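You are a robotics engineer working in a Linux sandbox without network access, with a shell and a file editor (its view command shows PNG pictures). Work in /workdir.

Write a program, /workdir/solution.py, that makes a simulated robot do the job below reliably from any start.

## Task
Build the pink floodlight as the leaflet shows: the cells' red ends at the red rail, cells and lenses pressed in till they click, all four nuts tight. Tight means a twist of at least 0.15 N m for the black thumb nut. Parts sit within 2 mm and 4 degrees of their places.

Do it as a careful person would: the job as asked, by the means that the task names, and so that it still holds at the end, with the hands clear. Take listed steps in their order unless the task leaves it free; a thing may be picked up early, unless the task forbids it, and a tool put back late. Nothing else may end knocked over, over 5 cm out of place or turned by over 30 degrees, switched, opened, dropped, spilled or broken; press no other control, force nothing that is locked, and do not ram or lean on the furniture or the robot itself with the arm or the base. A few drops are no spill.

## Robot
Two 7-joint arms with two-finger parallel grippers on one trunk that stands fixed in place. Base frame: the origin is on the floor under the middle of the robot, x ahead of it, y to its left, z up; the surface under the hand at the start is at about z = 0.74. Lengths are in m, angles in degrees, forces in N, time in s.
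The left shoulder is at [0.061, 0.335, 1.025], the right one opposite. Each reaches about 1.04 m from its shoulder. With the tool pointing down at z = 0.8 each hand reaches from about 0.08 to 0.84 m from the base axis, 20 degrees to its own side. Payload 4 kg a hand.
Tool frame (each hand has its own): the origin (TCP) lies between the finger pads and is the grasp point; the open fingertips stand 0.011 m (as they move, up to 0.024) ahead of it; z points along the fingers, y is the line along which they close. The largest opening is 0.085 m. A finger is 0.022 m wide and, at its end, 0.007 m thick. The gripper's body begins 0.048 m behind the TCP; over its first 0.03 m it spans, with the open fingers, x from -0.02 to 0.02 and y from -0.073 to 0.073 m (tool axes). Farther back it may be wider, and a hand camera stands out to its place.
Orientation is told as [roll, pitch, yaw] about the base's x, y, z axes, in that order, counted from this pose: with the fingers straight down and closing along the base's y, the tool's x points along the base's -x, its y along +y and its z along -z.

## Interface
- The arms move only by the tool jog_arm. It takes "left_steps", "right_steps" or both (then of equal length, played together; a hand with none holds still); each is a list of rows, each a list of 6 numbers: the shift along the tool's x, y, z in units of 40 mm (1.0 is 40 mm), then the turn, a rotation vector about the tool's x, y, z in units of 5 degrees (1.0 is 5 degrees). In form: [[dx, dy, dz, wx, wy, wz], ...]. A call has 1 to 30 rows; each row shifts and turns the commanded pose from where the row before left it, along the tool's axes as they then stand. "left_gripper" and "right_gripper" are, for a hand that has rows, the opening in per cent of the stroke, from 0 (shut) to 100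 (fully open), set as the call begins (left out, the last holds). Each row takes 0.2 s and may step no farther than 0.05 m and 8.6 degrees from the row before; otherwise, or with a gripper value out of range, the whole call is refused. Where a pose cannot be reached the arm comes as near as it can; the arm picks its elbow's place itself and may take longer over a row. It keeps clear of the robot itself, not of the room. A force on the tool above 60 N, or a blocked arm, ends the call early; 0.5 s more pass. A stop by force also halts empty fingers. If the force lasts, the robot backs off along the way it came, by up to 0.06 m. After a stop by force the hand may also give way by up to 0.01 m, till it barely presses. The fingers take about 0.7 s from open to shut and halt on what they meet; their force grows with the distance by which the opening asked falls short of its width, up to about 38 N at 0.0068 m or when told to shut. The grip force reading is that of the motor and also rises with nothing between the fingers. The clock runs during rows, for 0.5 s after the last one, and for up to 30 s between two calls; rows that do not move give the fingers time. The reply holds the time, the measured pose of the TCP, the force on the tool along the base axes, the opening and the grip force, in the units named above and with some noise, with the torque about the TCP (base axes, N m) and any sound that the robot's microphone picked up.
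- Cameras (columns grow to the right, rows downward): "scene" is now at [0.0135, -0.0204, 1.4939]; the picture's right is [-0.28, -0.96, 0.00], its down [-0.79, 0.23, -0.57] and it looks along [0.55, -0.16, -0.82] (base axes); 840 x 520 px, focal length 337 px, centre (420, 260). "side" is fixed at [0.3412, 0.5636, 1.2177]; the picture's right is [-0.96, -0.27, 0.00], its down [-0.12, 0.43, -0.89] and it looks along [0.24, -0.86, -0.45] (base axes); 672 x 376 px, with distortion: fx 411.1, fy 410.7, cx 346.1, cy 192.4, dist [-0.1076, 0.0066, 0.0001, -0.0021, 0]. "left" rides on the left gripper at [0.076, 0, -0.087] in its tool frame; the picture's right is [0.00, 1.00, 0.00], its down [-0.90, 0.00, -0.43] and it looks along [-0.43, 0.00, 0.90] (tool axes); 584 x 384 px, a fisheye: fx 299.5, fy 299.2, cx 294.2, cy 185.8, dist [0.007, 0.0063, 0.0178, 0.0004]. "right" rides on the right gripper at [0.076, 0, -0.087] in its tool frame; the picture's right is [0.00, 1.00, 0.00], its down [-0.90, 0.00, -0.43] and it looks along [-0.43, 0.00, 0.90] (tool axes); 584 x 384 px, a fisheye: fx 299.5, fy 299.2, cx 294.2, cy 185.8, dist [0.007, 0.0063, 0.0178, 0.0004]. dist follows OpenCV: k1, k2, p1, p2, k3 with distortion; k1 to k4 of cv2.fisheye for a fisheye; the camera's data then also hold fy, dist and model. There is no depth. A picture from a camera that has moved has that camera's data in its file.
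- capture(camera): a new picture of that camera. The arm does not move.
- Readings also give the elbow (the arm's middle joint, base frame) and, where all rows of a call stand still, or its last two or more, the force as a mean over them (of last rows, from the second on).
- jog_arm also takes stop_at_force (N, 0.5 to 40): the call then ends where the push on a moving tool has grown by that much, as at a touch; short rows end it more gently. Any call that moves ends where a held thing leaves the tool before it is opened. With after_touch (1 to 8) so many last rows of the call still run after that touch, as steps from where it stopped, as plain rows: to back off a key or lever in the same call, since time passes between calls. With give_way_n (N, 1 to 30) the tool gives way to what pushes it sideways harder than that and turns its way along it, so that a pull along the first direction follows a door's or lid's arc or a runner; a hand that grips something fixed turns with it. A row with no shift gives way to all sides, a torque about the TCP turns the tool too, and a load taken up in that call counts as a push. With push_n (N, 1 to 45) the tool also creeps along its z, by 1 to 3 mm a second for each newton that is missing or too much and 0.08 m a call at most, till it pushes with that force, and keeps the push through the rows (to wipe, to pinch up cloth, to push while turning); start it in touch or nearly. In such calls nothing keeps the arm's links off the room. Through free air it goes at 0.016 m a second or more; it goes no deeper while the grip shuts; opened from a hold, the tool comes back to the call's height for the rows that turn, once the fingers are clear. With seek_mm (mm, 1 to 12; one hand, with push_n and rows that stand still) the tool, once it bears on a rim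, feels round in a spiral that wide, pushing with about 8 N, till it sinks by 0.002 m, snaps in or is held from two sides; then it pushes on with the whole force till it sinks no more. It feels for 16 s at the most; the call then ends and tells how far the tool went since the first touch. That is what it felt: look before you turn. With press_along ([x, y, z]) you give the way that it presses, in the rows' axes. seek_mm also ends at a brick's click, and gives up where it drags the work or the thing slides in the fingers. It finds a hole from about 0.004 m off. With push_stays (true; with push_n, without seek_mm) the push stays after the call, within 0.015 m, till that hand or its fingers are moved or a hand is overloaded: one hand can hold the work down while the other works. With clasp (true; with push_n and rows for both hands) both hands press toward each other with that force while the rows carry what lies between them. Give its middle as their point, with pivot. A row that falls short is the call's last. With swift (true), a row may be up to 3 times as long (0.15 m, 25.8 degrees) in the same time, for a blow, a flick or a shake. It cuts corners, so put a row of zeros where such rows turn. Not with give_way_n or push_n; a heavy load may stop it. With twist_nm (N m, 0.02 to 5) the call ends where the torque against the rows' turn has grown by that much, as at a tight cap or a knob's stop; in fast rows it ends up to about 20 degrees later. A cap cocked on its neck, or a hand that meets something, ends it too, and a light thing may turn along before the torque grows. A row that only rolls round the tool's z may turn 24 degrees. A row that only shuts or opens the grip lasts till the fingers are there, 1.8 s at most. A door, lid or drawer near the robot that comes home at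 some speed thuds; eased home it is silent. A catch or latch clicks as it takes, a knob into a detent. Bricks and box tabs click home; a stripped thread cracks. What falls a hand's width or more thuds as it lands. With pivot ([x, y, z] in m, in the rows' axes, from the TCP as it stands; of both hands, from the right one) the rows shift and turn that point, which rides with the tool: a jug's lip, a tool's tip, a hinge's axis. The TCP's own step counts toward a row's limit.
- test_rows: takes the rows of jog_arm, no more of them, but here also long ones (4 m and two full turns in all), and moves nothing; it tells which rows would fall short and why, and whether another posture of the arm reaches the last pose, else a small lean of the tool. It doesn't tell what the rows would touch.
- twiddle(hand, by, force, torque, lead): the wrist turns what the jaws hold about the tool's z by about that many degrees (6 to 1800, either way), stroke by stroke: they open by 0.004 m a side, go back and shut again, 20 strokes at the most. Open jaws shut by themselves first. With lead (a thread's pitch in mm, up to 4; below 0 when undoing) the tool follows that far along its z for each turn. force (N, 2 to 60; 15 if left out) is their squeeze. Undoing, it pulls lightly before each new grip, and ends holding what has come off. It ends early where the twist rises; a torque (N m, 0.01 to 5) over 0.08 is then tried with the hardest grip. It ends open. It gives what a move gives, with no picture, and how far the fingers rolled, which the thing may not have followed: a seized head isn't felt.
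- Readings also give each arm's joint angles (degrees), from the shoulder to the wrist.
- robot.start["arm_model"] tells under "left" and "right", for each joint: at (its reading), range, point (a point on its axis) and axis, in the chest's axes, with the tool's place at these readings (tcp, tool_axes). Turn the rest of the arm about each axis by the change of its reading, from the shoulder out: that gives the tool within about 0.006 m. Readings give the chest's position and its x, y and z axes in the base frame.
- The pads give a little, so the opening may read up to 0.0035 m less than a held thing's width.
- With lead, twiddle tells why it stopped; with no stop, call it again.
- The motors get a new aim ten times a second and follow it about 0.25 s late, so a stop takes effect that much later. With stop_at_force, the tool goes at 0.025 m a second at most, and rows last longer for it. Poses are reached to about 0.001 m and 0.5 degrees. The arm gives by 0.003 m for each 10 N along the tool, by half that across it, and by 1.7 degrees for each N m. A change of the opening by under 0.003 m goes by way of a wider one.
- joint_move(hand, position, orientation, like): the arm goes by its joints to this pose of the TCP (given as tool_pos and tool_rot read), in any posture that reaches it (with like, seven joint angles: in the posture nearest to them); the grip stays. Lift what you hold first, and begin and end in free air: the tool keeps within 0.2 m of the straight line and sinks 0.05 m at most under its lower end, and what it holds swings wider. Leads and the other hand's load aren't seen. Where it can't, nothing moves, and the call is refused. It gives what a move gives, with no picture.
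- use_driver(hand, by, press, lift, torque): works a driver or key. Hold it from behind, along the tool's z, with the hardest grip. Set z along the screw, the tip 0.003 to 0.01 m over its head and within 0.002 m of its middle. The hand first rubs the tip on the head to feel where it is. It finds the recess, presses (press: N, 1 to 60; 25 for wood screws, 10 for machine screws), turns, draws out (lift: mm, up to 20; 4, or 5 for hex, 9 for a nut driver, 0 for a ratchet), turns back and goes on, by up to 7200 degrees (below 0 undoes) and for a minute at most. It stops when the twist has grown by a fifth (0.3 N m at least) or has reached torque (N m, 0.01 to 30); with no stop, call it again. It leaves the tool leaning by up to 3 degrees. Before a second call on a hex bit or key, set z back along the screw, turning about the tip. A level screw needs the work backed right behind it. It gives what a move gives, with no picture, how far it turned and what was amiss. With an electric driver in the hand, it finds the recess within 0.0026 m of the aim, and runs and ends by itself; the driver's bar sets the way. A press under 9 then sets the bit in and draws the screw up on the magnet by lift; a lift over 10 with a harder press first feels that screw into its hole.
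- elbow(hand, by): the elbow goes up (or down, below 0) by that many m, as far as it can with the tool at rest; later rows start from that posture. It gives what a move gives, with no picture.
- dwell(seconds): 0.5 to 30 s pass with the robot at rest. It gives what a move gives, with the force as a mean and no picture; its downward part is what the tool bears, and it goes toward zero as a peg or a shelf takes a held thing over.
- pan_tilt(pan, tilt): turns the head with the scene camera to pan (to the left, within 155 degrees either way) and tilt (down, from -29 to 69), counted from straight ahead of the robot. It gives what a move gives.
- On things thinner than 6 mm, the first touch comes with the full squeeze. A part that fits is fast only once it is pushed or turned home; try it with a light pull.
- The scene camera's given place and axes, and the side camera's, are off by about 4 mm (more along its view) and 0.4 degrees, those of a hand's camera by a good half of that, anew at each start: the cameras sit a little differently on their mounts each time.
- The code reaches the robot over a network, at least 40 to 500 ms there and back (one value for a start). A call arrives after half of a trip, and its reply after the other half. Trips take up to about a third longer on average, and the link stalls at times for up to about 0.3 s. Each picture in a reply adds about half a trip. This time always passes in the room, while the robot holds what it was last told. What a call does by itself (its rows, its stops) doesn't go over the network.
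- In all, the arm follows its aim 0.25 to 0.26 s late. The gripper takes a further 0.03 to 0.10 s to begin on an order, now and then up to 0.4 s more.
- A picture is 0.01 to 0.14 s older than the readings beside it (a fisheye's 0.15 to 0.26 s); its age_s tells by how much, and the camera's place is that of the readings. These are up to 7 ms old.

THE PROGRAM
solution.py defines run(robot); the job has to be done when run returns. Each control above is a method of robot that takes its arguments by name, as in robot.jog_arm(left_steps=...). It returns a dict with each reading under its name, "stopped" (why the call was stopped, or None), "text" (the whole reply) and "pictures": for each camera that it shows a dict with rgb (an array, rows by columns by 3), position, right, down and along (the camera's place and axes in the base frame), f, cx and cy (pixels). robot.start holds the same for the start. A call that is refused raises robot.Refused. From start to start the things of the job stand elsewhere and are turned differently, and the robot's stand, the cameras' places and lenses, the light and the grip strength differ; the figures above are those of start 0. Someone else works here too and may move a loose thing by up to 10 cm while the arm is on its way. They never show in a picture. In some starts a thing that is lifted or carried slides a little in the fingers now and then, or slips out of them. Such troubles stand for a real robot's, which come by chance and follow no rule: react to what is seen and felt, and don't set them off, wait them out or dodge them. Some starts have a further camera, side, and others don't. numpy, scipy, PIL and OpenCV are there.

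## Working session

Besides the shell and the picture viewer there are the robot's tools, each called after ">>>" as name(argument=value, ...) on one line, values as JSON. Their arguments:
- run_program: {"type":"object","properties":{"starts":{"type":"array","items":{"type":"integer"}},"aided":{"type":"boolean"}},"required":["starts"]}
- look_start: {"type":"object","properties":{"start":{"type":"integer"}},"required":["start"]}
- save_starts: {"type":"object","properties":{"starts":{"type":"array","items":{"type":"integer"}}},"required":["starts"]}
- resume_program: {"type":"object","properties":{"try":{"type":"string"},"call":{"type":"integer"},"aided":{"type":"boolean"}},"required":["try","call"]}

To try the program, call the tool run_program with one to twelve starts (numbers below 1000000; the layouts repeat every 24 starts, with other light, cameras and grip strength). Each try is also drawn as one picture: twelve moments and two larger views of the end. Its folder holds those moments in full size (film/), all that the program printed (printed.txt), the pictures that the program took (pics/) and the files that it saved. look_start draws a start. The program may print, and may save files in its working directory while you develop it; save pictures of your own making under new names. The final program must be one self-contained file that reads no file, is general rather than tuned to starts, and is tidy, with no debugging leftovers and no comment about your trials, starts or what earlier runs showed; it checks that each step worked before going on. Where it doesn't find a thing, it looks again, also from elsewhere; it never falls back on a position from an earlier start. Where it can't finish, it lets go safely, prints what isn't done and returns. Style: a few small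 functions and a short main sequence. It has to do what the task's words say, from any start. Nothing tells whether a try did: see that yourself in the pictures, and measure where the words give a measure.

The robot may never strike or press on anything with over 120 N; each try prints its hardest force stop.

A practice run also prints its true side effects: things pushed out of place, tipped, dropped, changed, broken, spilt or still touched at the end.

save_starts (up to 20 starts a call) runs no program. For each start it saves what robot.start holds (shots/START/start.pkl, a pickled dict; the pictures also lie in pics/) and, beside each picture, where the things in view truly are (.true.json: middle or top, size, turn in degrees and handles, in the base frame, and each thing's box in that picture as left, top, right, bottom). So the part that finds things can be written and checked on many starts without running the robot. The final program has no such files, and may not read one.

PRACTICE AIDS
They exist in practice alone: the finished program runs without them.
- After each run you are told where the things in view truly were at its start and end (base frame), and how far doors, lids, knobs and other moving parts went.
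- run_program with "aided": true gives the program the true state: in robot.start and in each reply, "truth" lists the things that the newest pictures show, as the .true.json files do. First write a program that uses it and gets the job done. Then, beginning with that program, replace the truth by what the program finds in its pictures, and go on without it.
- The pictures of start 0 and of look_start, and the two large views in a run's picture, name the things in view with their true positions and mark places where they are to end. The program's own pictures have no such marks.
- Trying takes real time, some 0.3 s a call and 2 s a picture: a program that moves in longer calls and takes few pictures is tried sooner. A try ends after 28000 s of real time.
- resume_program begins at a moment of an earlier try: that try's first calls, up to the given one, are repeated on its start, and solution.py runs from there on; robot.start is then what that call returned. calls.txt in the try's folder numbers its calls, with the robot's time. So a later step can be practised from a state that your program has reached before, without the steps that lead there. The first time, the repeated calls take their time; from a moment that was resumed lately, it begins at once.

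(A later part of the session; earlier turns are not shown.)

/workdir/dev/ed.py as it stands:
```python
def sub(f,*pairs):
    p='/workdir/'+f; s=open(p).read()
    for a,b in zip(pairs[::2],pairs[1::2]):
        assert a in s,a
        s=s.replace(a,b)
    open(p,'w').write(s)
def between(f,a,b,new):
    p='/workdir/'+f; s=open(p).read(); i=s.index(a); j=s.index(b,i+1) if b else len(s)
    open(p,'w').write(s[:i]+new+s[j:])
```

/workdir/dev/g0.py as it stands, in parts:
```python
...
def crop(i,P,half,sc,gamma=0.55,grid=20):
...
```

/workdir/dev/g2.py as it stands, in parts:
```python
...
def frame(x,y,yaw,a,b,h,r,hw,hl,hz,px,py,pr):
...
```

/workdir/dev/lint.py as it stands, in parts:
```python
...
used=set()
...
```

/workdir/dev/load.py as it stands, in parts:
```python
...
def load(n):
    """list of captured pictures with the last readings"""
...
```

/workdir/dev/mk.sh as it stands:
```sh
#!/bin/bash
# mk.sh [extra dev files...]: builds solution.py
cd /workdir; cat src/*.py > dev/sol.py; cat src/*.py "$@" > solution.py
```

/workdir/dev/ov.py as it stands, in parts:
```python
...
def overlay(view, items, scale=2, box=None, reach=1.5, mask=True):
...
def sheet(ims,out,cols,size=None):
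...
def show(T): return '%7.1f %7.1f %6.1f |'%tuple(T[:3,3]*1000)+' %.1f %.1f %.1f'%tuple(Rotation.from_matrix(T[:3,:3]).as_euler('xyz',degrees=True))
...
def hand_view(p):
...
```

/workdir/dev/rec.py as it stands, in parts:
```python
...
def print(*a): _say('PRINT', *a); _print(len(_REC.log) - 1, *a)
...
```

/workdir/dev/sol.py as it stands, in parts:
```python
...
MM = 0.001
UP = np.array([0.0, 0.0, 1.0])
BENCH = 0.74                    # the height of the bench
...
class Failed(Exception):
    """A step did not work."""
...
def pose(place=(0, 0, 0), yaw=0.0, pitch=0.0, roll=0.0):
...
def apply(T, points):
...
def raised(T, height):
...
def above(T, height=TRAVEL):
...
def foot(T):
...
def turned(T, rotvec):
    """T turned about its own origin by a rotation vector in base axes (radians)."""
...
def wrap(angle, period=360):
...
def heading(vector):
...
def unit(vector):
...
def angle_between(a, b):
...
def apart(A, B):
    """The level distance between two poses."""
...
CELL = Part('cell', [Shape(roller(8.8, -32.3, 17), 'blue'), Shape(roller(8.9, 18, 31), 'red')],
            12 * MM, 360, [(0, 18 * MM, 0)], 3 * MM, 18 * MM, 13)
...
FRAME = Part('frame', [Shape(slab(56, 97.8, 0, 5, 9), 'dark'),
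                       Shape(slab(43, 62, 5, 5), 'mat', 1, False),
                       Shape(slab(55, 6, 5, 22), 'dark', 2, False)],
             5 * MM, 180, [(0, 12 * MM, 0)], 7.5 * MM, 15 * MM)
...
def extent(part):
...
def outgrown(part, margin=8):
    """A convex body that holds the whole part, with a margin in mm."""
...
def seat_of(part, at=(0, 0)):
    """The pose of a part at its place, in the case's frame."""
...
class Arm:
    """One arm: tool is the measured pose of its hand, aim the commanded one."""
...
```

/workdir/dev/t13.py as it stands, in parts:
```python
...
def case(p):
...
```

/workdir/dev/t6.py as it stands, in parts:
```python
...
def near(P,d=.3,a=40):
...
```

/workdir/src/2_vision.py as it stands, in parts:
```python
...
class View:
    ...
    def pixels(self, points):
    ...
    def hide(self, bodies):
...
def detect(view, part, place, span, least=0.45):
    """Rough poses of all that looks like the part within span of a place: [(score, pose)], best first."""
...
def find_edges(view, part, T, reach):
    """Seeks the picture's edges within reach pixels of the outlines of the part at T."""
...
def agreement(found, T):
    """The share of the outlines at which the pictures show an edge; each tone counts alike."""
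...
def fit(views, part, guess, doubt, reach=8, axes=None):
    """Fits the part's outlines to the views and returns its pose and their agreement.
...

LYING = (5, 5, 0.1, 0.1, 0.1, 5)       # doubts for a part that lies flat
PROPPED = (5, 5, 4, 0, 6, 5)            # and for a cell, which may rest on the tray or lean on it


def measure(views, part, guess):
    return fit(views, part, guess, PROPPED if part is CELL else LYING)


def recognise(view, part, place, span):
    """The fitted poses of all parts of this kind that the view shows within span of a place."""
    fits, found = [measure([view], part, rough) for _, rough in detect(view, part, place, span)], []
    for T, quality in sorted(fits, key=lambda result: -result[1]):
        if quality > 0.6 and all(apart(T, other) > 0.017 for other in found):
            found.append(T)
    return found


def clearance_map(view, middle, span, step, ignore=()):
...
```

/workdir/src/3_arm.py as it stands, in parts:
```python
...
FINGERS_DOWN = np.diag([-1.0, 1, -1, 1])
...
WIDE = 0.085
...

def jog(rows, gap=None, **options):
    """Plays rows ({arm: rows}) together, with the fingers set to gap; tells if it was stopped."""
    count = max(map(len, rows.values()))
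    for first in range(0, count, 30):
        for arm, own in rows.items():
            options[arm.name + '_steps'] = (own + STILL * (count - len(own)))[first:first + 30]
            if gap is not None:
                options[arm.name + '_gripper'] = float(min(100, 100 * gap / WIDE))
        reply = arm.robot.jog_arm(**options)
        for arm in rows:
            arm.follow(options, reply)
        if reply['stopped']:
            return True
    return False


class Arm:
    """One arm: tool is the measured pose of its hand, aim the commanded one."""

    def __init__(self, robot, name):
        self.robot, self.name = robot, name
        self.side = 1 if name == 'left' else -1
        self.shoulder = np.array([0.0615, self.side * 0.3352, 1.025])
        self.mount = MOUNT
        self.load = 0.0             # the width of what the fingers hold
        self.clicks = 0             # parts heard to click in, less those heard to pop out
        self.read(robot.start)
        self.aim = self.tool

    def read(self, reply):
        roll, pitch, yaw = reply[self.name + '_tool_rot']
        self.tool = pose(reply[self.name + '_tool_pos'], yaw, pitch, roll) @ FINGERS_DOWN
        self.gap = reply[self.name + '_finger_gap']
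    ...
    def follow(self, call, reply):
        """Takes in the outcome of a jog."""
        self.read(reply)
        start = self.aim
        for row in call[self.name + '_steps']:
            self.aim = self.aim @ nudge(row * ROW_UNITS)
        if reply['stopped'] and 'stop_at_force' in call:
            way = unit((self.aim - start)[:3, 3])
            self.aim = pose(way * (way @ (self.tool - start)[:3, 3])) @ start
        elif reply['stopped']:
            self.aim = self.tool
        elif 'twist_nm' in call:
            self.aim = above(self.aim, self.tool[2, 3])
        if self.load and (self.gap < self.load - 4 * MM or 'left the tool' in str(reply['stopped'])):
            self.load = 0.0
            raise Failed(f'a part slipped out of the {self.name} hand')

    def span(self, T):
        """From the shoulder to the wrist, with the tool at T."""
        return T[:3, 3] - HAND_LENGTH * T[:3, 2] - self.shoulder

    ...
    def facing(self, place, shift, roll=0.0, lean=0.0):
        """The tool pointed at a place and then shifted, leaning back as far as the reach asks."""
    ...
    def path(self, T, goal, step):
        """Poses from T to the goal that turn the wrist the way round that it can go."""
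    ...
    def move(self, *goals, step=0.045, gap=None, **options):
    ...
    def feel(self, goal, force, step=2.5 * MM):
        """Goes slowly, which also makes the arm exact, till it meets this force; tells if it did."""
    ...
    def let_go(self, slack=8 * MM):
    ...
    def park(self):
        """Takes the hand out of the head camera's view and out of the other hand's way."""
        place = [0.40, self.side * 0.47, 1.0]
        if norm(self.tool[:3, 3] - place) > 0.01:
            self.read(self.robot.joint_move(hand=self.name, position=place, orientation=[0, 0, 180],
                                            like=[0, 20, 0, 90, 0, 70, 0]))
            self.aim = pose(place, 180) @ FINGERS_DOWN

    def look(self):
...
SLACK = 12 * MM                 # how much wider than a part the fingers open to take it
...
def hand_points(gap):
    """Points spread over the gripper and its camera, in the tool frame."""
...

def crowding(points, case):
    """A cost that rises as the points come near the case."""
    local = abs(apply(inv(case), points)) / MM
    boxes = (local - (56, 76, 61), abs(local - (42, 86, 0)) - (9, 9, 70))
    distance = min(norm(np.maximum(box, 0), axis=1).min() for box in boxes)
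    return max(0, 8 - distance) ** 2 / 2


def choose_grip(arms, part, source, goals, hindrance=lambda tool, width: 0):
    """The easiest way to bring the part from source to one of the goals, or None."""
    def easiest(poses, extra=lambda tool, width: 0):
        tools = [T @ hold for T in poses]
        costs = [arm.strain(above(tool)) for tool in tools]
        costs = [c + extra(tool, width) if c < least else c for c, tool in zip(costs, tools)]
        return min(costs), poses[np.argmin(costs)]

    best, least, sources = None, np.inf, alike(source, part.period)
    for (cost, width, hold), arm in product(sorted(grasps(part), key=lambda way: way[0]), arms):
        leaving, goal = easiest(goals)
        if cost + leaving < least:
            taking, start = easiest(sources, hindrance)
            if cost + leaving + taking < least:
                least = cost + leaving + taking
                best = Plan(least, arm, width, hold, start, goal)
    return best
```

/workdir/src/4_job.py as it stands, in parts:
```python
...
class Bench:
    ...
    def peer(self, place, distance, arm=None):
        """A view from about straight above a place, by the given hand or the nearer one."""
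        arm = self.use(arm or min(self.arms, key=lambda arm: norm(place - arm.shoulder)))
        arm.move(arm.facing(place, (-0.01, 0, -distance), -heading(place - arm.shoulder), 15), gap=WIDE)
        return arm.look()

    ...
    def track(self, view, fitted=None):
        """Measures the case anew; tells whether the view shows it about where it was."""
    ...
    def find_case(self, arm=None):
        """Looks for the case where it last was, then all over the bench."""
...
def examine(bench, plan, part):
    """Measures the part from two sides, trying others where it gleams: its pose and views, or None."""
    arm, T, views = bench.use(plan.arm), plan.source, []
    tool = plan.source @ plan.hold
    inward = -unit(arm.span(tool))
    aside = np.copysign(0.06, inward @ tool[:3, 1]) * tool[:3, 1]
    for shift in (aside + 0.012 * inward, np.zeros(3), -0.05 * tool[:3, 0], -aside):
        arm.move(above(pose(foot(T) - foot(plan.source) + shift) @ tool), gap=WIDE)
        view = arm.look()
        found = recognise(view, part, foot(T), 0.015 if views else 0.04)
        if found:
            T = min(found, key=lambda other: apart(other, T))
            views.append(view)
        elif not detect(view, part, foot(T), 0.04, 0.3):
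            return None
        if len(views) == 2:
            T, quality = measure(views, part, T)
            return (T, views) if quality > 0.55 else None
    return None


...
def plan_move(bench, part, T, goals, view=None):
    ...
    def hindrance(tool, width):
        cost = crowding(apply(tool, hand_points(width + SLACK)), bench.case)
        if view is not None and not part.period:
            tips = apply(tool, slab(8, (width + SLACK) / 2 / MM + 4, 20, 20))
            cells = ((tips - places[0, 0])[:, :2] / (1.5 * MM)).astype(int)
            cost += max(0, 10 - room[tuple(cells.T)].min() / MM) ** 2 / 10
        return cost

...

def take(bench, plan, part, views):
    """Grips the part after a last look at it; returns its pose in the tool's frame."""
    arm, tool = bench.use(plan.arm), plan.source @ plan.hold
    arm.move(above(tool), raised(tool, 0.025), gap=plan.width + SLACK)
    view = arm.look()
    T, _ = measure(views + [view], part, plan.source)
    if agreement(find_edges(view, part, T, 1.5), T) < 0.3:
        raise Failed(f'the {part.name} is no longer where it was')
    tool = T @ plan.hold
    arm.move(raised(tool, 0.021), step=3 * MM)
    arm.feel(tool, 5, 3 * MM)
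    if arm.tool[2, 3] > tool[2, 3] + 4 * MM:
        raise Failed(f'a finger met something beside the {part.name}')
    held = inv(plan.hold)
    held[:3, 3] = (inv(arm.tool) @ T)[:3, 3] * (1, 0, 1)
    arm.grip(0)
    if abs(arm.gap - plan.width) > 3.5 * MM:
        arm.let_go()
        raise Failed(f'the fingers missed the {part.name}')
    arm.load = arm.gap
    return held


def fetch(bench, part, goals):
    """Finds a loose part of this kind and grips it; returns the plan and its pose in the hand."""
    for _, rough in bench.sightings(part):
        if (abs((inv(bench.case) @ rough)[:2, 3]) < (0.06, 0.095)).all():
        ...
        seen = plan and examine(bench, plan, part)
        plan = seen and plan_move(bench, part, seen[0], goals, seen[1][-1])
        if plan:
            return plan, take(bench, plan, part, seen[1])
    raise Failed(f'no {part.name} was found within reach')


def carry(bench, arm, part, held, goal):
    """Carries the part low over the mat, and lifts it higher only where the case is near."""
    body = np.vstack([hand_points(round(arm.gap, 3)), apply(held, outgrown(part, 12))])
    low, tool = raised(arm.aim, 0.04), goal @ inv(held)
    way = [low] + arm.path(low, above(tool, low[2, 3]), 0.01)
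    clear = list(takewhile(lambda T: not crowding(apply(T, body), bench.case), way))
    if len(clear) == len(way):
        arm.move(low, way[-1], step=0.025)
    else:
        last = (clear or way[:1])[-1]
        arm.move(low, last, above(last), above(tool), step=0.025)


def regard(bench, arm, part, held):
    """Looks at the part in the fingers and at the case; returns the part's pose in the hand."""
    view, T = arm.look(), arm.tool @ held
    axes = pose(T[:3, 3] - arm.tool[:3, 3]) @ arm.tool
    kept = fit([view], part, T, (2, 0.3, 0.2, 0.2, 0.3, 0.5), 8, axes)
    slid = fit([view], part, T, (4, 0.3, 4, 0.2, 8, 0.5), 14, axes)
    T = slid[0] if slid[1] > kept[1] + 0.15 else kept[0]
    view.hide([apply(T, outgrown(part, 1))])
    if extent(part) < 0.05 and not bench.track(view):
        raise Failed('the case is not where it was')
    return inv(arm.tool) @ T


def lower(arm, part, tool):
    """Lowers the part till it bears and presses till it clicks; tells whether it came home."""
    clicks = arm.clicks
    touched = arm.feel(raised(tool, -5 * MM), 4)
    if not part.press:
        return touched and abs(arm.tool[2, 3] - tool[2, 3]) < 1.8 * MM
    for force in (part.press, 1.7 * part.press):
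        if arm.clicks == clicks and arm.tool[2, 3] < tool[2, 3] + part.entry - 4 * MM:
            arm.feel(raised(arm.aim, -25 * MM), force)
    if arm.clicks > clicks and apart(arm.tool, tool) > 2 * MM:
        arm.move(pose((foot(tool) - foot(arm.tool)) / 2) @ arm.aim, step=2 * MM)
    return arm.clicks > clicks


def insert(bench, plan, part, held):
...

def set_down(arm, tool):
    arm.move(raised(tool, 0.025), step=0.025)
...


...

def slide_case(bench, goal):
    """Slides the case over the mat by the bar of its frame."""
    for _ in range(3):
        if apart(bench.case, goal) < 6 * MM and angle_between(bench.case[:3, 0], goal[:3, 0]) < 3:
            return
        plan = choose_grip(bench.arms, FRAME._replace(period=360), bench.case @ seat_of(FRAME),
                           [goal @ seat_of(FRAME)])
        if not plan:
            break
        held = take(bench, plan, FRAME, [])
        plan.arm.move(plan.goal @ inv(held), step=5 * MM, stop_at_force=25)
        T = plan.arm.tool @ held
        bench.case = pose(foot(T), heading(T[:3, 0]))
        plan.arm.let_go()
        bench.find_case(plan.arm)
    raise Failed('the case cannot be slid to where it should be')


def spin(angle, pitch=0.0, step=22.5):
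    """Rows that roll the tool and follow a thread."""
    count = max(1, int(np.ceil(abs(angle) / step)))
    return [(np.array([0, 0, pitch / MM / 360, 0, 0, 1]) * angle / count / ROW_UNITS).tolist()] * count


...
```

```bash
cd /workdir/dev && cat > e.py <<'E'
from ed import *
f='src/3_arm.py'
sub(f,'''def jog(rows''','''def variances(mm, degrees):
    return np.diag(np.repeat([mm * MM, np.radians(degrees)], 3) ** 2)


def jog(rows''',
'''        self.read(robot.start)
        self.aim = self.tool
''','''        self.read(robot.start)
        self.aim_anew(self.tool)

    def aim_anew(self, T):
        self.aim, self.doubt = T, variances(0.35, 0.09)
''',
'''            self.aim = pose(place, 180) @ FINGERS_DOWN
''','''            self.aim_anew(pose(place, 180) @ FINGERS_DOWN)
''')
between(f,"        if reply['stopped'] and 'stop_at_force' in call:","        if self.load and",'''        if reply['stopped']:
            self.aim_anew(self.tool)
        elif 'twist_nm' in call:
            self.aim = above(self.aim, self.tool[2, 3])
        elif not np.allclose(self.aim, start):
            self.correct_aim((self.aim - start)[:3, 3], 0.7 if 'stop_at_force' in call else 1.5)
''')
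sub(f,'''    def span(self''','''    def correct_aim(self, travel, scatter):
        """Rows are relative, so errors in the aim add up; a Kalman filter weighs in the readings."""
        lever = np.eye(6)
        lever[:3, 3:] = np.cross(travel, np.eye(3))
        self.doubt = lever @ self.doubt @ lever.T
        turn = Rotation.from_matrix((self.tool @ inv(self.aim))[:3, :3]).as_rotvec()
        miss = np.r_[(self.tool - self.aim)[:3, 3], turn]
        if norm(miss[:3]) < 5 * MM:
            gain = self.doubt @ inv(self.doubt + variances(scatter, 0.18))
            self.aim = pose(gain[:3] @ miss) @ turned(self.aim, gain[3:] @ miss)
            self.doubt = self.doubt - gain @ self.doubt

    def span(self''')
between(f,'def crowding(','def choose_grip(','''def clearance(points, case):
    """How near the points come to the case and its studs."""
    local = abs(apply(inv(case), points)) / MM
    boxes = (local - (56, 76, 61), abs(local - (42, 86, 0)) - (9, 9, 70))
    return min(norm(np.maximum(box, 0), axis=-1).min() for box in boxes) * MM


''')
f='src/2_vision.py'
between(f,'LYING = ','def recognise(','''LYING = (5, 5, 0.1, 0.1, 0.1, 5)       # doubts for a part that lies flat
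TRAY = 10 * MM                          # the height at which cells rest on their tray


def measure(views, part, guess):
    """Fits a part that lies on the mat; a cell may also rest on its tray or lean on it."""
    if part is not CELL:
        return fit(views, part, guess, LYING)
    T, _ = fit(views, part, guess, (5, 5, 4, 0, 6, 5))
    slope = T[2, 0] if abs(T[2, 0]) > 0.07 else 0.0
    lift = 32.3 * MM * abs(slope)
    rest = np.clip(round((T[2, 3] - lift - BENCH) / TRAY), 0, 1) * TRAY
    T = pose(foot(T) + (rest + lift) * UP, heading(T[:3, 0]), -np.degrees(np.arcsin(slope)))
    return fit(views, part, T, (3, 3, 0.1 + 5 * abs(slope), 0, 10 * abs(slope), 2), 5)


''')
sub(f,'for _, rough in detect(view, part, place, span)], []','for _, rough in detect(view, part, place, span, 0.35)], []')
f='src/4_job.py'
sub(f,'''        cost = crowding(apply(tool, hand_points(width + SLACK)), bench.case)
''','''        cost = max(0, 8 - clearance(apply(tool, hand_points(width + SLACK)), bench.case) / MM) ** 2 / 2
''',
'''        arm.move(arm.facing(place, (-0.01, 0, -distance), -heading(place - arm.shoulder), 15), gap=WIDE)
''','''        tool = arm.facing(place, (-0.01, 0, -distance), -heading(place - arm.shoulder), 15)
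        arm.move(tool, gap=None if arm.load else WIDE)
''')
between(f,'def carry(','def set_down(','''def carry(bench, arm, part, held, goal):
    """Carries the part low over the mat, and lifts it higher only where the case is near."""
    def is_clear(T):
        return (clearance(apply(T, hand_points(round(arm.gap, 3))), bench.case) > 0.01
                and clearance(foot(T @ held), bench.case) > extent(part) + 0.02)

    low, tool = raised(arm.aim, 0.04), goal @ inv(held)
    way = [low] + arm.path(low, above(tool, low[2, 3]), 0.01)
    clear = list(takewhile(is_clear, way))
    if len(clear) == len(way):
        arm.move(low, way[-1], step=0.025)
    else:
        last = (clear or way[:1])[-1]
        arm.move(low, last, above(last), above(tool), step=0.025)


def regard(bench, arm, part, held):
    """Looks at the part in the fingers; returns its pose there and whether the case seems in place."""
    view, T = arm.look(), arm.tool @ held
    axes = pose(T[:3, 3] - arm.tool[:3, 3]) @ arm.tool
    kept = fit([view], part, T, (2, 0.3, 0.3, 0.2, 0.3, 0.5), 8, axes)
    slid = fit([view], part, T, (4, 0.3, 4, 0.2, 8, 0.5), 14, axes)
    T = slid[0] if slid[1] > kept[1] + 0.35 else kept[0]
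    view.hide([apply(T, outgrown(part, 1))])
    return inv(arm.tool) @ T, extent(part) > 0.05 or bench.track(view)


def lower(arm, part, tool):
    """Lowers the part till it bears and presses till it clicks; tells whether it went in."""
    clicks = arm.clicks
    touched = arm.feel(raised(tool, -5 * MM), 4)
    height = arm.tool[2, 3] - tool[2, 3]
    if not part.press:
        return touched and abs(height) < 1.8 * MM
    if arm.clicks == clicks and height > part.entry / 2:
        return False
    for force in (part.press, 1.7 * part.press):
        if arm.clicks == clicks:
            arm.feel(raised(arm.aim, -25 * MM), force)
    if apart(arm.tool, tool) > 2 * MM:
        arm.move(pose((foot(tool) - foot(arm.tool)) / 2) @ arm.aim, step=2 * MM)
    return True


def insert(bench, plan, part, held):
    arm, seat = plan.arm, inv(bench.case) @ plan.goal
    held, in_place = regard(bench, arm, part, held)
    if not in_place:
        bench.find_case(arm)
        arm.move(above(bench.case @ seat @ inv(held)))
    for dx, dy in ((0, 0), (0, 0), (-1, 0), (1, 0), (0, 1), (0, -1)):
        arm.move(raised(bench.case @ seat @ inv(held), part.entry + 0.012), step=0.025)
        held, _ = regard(bench, arm, part, held)
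        tool = bench.case @ pose((dx * MM, dy * MM, 0)) @ seat @ inv(held)
        arm.move(raised(tool, part.entry + 6 * MM), step=2.5 * MM)
        if lower(arm, part, tool):
            return arm.let_go(3.4 * MM if part.press else 8 * MM)
    raise Failed(f'the {part.name} does not go into its place')


''')
E
python e.py; cd ..; dev/mk.sh dev/rec.py; python dev/lint.py
cat > dev/t28.py <<'E'
"""side views of lenses and nuts"""
from ov import *
from load import *
C={'lamp lens':[],'black thumb nut':[]}
for d in sorted(glob.glob('runs/02[12]*')):
    pics,log=load(d[5:8]+'_'+d.split('start')[1]); best={}
    for p in pics:
        if p['cam']=='scene': continue
        r=p['read'];a=p['cam'];cam=pose(r[a+'_tool_pos'],*r[a+'_tool_rot'][::-1])@FINGERS_DOWN@p['mount']
        for t in p['truth']:
            if t['name'] in C and t['centre'][2]<.752:
                w=t['centre']-cam[:3,3]; l=apply(inv(cam),t['centre'])
                if l[2]>0 and -.5<l[1]/l[2]<-.05 and abs(l[0]/l[2])<1.1 and norm(w)<.21:
                    s=angle_between(w,-UP)
                    if s>best.get(t['name'],(0,))[0]: best[t['name']]=(s,p,t['centre'])
    for k,v in best.items(): C[k].append(v)
ims=[]
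for k,l in C.items():
    for s,p,c in sorted(l,key=lambda v:-v[0])[:6]:
        u=hand_view(p).pixels(np.array(c)); ims.append(Image.fromarray(p['rgb']).crop((int(u[0])-35,int(u[1])-35,int(u[0])+35,int(u[1])+35))); print(round(s),end=' ')
sheet(ims,'v/a.png',6,(190,190))
E
python dev/t28.py
```

```text
unused ['_restore']
47 47 46 45 42 41 45 44 43 42 41 37 
```

View /workdir/v/a.png

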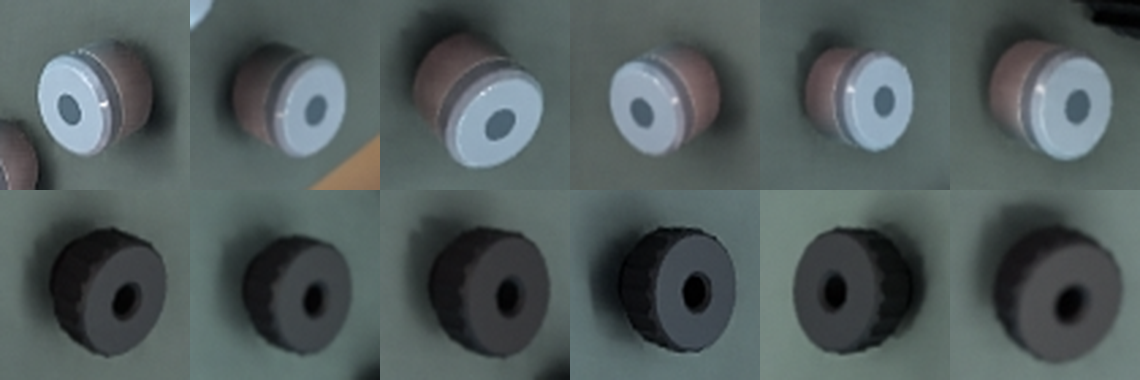

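```bash
cd /workdir && cat > dev/t29.py <<'E'
"""re-run examine/take measurements for cells"""
from ov import *
from load import *
for d in sorted(glob.glob('runs/02[12]*')+glob.glob('runs/017_start7')+glob.glob('runs/017_start18')):
    pics,log=load(d[5:8]+'_'+d.split('start')[1]); fits=pickle.load(open(d+'/fits.pkl','rb')); P={p['call']:p for p in pics}; out=[]
    for c,who,part,g,(T,q) in fits:
        if who=='examine' and part[0]=='cell' and c-2 in P:
            vs=[hand_view(P[k]) for k in (c-2,c)]; n=[len(recognise(v,CELL,foot(T),.015)) for v in vs]
            T2,q2=measure(vs,CELL,T); t=min([t for t in P[c]['truth'] if 'cell' in t['name']],key=lambda t:norm(t['centre']-T[:3,3]))
            out.append('%d%d q%.2f>%.2f p%.0f (%.1f %.1f %.1f)'%(*n,q,q2,np.degrees(np.arcsin(T2[2,0])),*((apply(T2,9*MM*UP)-t['centre'])*1000)))
    print(d[8:],' | '.join(out))
E
python dev/t29.py
```

```text
_start18 11 q0.69>0.77 p0 (-0.2 0.3 0.1) | 11 q0.94>0.92 p0 (-0.1 -0.0 0.0) | 11 q0.90>0.91 p0 (0.1 -0.3 0.0) | 11 q0.98>0.98 p-10 (-0.1 0.3 1.6)
_start7 11 q0.86>0.85 p0 (-0.2 -0.7 0.1) | 01 q0.70>0.61 p11 (-1.1 2.8 1.6) | 11 q0.84>0.85 p0 (-0.0 1.0 0.1) | 11 q0.78>0.78 p0 (-0.3 0.5 0.0)
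_start3 11 q0.75>0.82 p0 (-0.4 0.3 0.0) | 11 q0.96>0.96 p-11 (-0.5 0.3 -0.4) | 11 q0.94>0.91 p0 (0.2 -0.0 -0.1) | 11 q0.85>0.88 p0 (-0.0 -0.3 0.1)
_start0 11 q0.88>0.86 p0 (0.3 0.1 0.1) | 11 q0.79>0.81 p0 (-0.5 0.3 0.1) | 11 q0.74>0.81 p0 (-1.3 -0.4 0.1)
_start10 11 q0.80>0.78 p0 (-0.2 0.6 0.0) | 11 q0.91>0.86 p0 (-0.5 0.2 0.0) | 11 q0.77>0.78 p0 (-0.5 -0.1 -0.0)
_start11 11 q0.79>0.78 p0 (-0.1 0.3 0.1) | 11 q0.79>0.77 p0 (0.2 0.7 0.1) | 11 q0.79>0.80 p0 (0.1 -0.3 0.1) | 11 q0.81>0.80 p0 (0.5 0.5 0.0)
_start14 11 q0.89>0.96 p0 (-0.7 -0.4 -0.1) | 11 q0.91>0.95 p0 (0.8 0.1 -0.0) | 11 q0.95>0.92 p0 (-0.6 0.4 0.1) | 11 q0.93>0.96 p0 (0.1 -0.8 0.1) | 11 q0.90>0.84 p0 (-1.8 -0.1 -0.1)
_start15 11 q0.79>0.82 p0 (-0.0 1.2 0.1) | 11 q0.78>0.69 p0 (0.3 0.2 0.1) | 11 q0.87>0.88 p0 (0.6 -0.1 0.0) | 11 q0.96>0.89 p0 (-1.4 -0.2 -0.1)
_start16 11 q0.90>0.90 p0 (0.1 -0.2 -0.1) | 11 q0.87>0.87 p0 (0.1 -0.7 0.1) | 11 q0.89>0.87 p0 (0.7 0.9 0.1) | 11 q1.00>0.99 p0 (0.2 0.5 -0.0) | 11 q0.73>0.76 p0 (-0.0 0.4 0.1) | 11 q0.75>0.43 p0 (-0.7 -0.1 0.0) | 11 q0.78>0.79 p0 (-0.0 0.9 0.1)
_start17 11 q0.76>0.57 p0 (-0.5 1.0 0.0) | 11 q0.77>0.80 p0 (0.2 0.4 0.0) | 11 q0.76>0.80 p0 (-0.7 0.4 0.1)
_start19 11 q0.76>0.76 p0 (-0.0 0.8 0.1) | 11 q0.94>0.98 p0 (0.0 0.2 0.0) | 11 q0.78>0.55 p0 (-0.4 1.1 -0.1)
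_start2 11 q0.92>0.95 p0 (-0.3 -0.1 0.1) | 11 q0.94>0.99 p0 (-0.5 -0.6 -0.0) | 11 q0.90>0.94 p0 (-1.3 -0.1 0.0)
_start6 11 q1.00>0.98 p0 (0.0 0.5 0.0) | 11 q0.88>0.98 p0 (-0.7 -0.4 -0.0) | 11 q0.84>0.82 p0 (-0.7 -0.0 0.1)
_start8 11 q0.88>0.88 p0 (-0.4 0.2 0.0) | 11 q0.99>1.00 p0 (0.3 0.0 0.0) | 11 q0.71>0.78 p0 (-0.1 0.4 0.0)
_start9 11 q0.74>0.75 p0 (0.3 -0.1 0.1) | 11 q0.90>0.91 p0 (-0.3 -0.1 0.0) | 11 q0.79>0.81 p0 (0.2 0.3 -0.0)
```

```bash
cd /workdir; cat > dev/t30.py <<'E'
"""single-view estimates of the two examine views: difference along the baseline"""
from ov import *
from load import *
import collections
R=collections.defaultdict(list); ims=[]
for d in sorted(glob.glob('runs/02[12]*')):
    pics,log=load(d[5:8]+'_'+d.split('start')[1]); fits=pickle.load(open(d+'/fits.pkl','rb')); P={p['call']:p for p in pics}; out=[]
    for c,who,part,g,(T,q) in fits:
        if who=='examine' and c-2 in P:
            pt=globals()[part[0].upper()]; vs=[hand_view(P[k]) for k in (c-2,c)]; A,B=[measure([v],pt,T)[0] for v in vs]
            b=unit((vs[1].camera-vs[0].camera)[:3,3]); e=(B-A)[:3,3]@b*1000; R[pt.name].append(e); out.append('%s%.1f'%(pt.name[0],e))
            if pt is CELL and abs(e)>1.25 and len(ims)<8: ims+=[overlay(v,[(CELL,X)],4,'auto') for v,X in zip(vs,(A,B))]
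    print(d[8:],*out)
for k,v in R.items(): print(k,np.mean(v).round(2),np.std(v).round(2))
sheet(ims,'v/a.png',4,(280,280))
E
python dev/t30.py
```

```text
_start3 c0.9 c0.2 c0.5 c-0.5 b-0.1 l0.0 l-0.2 l0.1 l0.3 l0.1 l-0.1 f-0.2 f0.3 n-0.4 n-0.1 n0.5 n-0.8
_start0 c-0.5 c0.9 c-3.3 b-0.0 l0.6 l-0.6 l-0.0 l0.4 l-0.1 l-0.0 f-0.2 f0.3 n-0.3 n-0.2 n-0.2 n-0.3 n-0.1 n-0.1 n0.1
_start10 c0.9 c-0.4 c-1.8 b0.2 l0.2 l0.1 l-0.3 l-0.2 l0.1 l-0.3 f-0.5 f0.1 n-0.1 n0.0 n0.1 n-0.1 n0.2 n-0.2
_start11 c0.8 c-0.5 c-0.9 c-0.2 b0.0 b-0.2 b0.2 b-0.0 b-0.0
_start14 c1.8 c0.2 c-0.6 c-0.5 c-2.3 b0.6 l0.3 l-0.0 l-1.1 l0.7 l-0.5 l-0.1 f0.8 f0.6 n0.4 n-0.3 n0.4 n1.4
_start15 c0.5 c0.1 c-0.4 c-1.7 b0.2 l0.0 l0.3 l0.6 l-0.2 l0.9 l0.7 f0.1 f0.8 n0.9 n0.1 n-0.1 n0.5
_start16 c0.4 c-0.5 c-1.0 c0.1 c-3.2 c-0.4 c0.7 b-0.6 l1.0 l0.1 l0.0 l0.1 l0.3 l0.6 f0.6 f0.2 n-0.4 n-0.1 n-0.3 n0.0
_start17 c-1.3 c1.0 c-1.0 b1.2 l-0.1 l0.6 l0.1 l-0.3 l0.1 l0.2 f-0.1 f0.9 n-0.6 n0.2 n0.0 n-0.3
_start19 c0.6 c-0.6 c-0.4 b-0.3 l0.8 l0.6 l0.6 l-0.1 l0.7 l-0.2 f-0.3 f0.5 n0.2 n0.1 n0.1 n0.7 n0.7 n-0.1
_start2 c-0.6 c-1.9 c-3.1 b-0.1 l-0.0 l-0.5 l-0.2 l-0.4 l-0.4 l-0.4 f-0.2 f0.3 n-0.0 n-0.2 n-0.3 n-0.5 n0.3
_start6 c-0.3 c0.0 c-0.4 b0.1 l0.1 l0.8 l0.2 l0.0 l-0.1 l-0.4 l0.0 l-0.4 f-0.1 f0.1 n-0.3 n-0.8 n-0.1 n-0.0 n-0.6 n-0.2 n-0.0
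_start8 c-0.1 c-0.2 c-2.4 b0.1 b-0.3 l-0.4 l0.1 l-0.2 l0.2 l-0.2 l-0.0 f0.0 f0.3 n-0.8 n-0.2 n-0.2 n0.0 n-0.1 n0.2
_start9 c0.5 c-0.3 c-2.7 b0.0 l-0.2 l0.2 l-0.4 l-0.1 l0.1 l-0.3 f0.0
cell -0.49 1.16
board 0.05 0.36
lens 0.05 0.39
filter -0.01 0.36
frame 0.39 0.26
nut -0.04 0.4
```

View /workdir/v/a.png

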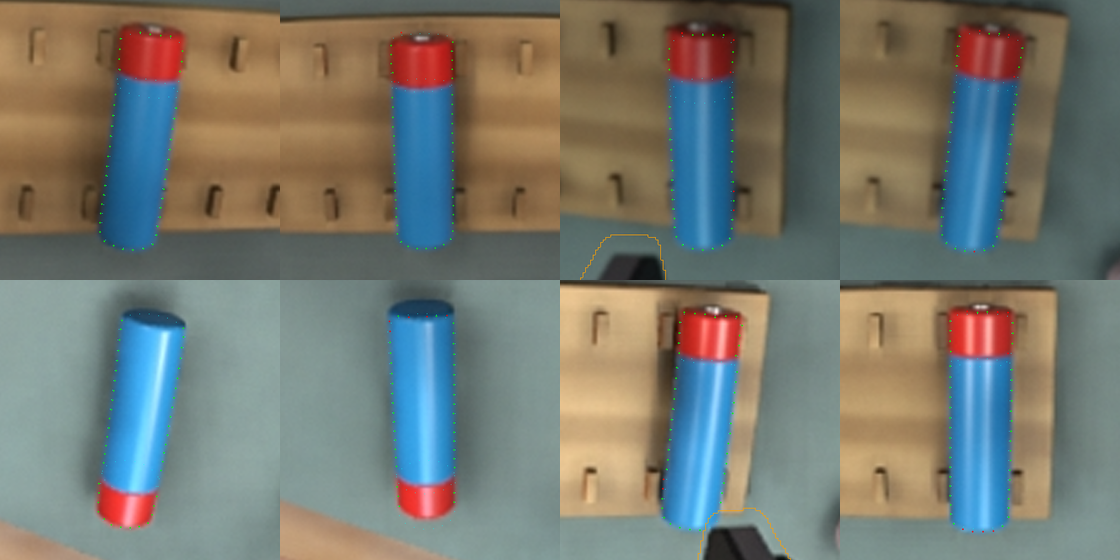

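```bash
cd /workdir/dev && cat > e.py <<'E'
from ed import *
f='src/4_job.py'
sub(f,'''its pose and views, or None."""''','''its pose and a view, or None."""''',
'''            return (T, views) if quality > 0.55 else None''','''            return (T, view) if quality > 0.35 else None''',
'def take(bench, plan, part, views):','def take(bench, plan, part):',
'''    view = arm.look()
    T, _ = measure(views + [view], part, plan.source)
    if agreement(find_edges(view, part, T, 1.5), T) < 0.3:
''','''    T, quality = fit([arm.look()], part, plan.source, (1.5, 1.5, 0.1, 0.1, 0.1, 1))
    if quality < 0.35:
''',
'seen[1][-1])','seen[1])','take(bench, plan, part, seen[1])','take(bench, plan, part)')
between(f,'def slide_case(','def spin(','''def slide_case(bench, goal):
    """Slides the case over the mat by the bar of its frame."""
    for _ in range(4):
        if apart(bench.case, goal) < 6 * MM and angle_between(bench.case[:3, 0], goal[:3, 0]) < 3:
            return
        plan = choose_grip(bench.arms, FRAME._replace(period=360), bench.case @ seat_of(FRAME),
                           [goal @ seat_of(FRAME)])
        if not plan:
            break
        try:
            held = take(bench, plan, FRAME)
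            plan.arm.move(plan.goal @ inv(held), step=5 * MM, stop_at_force=25)
            T = plan.arm.tool @ held
            bench.case = pose(foot(T), heading(T[:3, 0]))
        except Failed as trouble:
            print(f'{trouble}; trying again')
        plan.arm.let_go()
        bench.find_case(plan.arm)
    raise Failed('the case cannot be slid to where it should be')


''')
E
python e.py; cd ..; dev/mk.sh dev/rec.py; python dev/lint.py
cat > dev/t31.py <<'E'
"""close view alone in take"""
from ov import *
from load import *
import collections
R=collections.defaultdict(list)
for d in sorted(glob.glob('runs/02[12]*')):
    pics,log=load(d[5:8]+'_'+d.split('start')[1]); fits=pickle.load(open(d+'/fits.pkl','rb')); P={p['call']:p for p in pics}
    for c,who,part,g,(T,q) in fits:
        if who=='take':
            pt=globals()[part[0].upper()]; T2,q2=fit([hand_view(P[c])],pt,g,(1.5,1.5,.1,.1,.1,1)); R[pt.name].append((q2,apart(T,T2)*1000,abs(wrap(heading(T[:3,0])-heading(T2[:3,0])))))
            if q2<.5: print(d[8:],c,pt.name,round(q2,2))
for k,v in R.items(): print(k,np.percentile(v,[5,50,95],axis=0).T.ravel())
class Rb:
    start=log[0][2]
    def jog_arm(s,**k): return dict(log[0][2],stopped=None)
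a=Arm(Rb(),'left'); a.move(raised(a.aim,.002)); print(show(a.aim),show(a.tool)); print(np.cross([1,2,3],np.eye(3))@[0,0,1],np.cross([0,0,1],[1,2,3]), clearance(np.array([.2,0,0]),np.eye(4)))
E
python dev/t31.py
```

```text
unused ['_restore']
_start11 42 cell 0.0
_start16 162 cell 0.0
_start17 418 frame 0.47
_start6 142 lens 0.0
cell [0.72 0.88 0.97 0.06 0.31 1.5  0.   0.05 0.35]
board [0.99 1.   1.   0.07 0.2  0.47 0.   0.04 0.08]
lens [0.77 0.89 0.94 0.03 0.15 0.41 0.15 1.24 3.51]
filter [1.   1.   1.   0.03 0.17 0.52 0.01 0.05 0.13]
frame [0.54 0.71 0.97 0.   0.03 0.55 0.   0.01 0.52]
nut [0.65 0.72 0.82 0.04 0.18 0.47 0.13 1.51 3.77]
  434.4   150.8 1072.4 | 180.0 0.0 180.0   434.4   150.8 1070.5 | 180.0 0.0 180.0
[-2.  1.  0.] [-2  1  0] 0.14400000000000002
```

```bash
cd /workdir && sed -i 's/    if quality < 0.35:/    if quality < 0.25:/' src/4_job.py && dev/mk.sh dev/rec.py && python dev/lint.py
```

```text
unused ['_restore']
```

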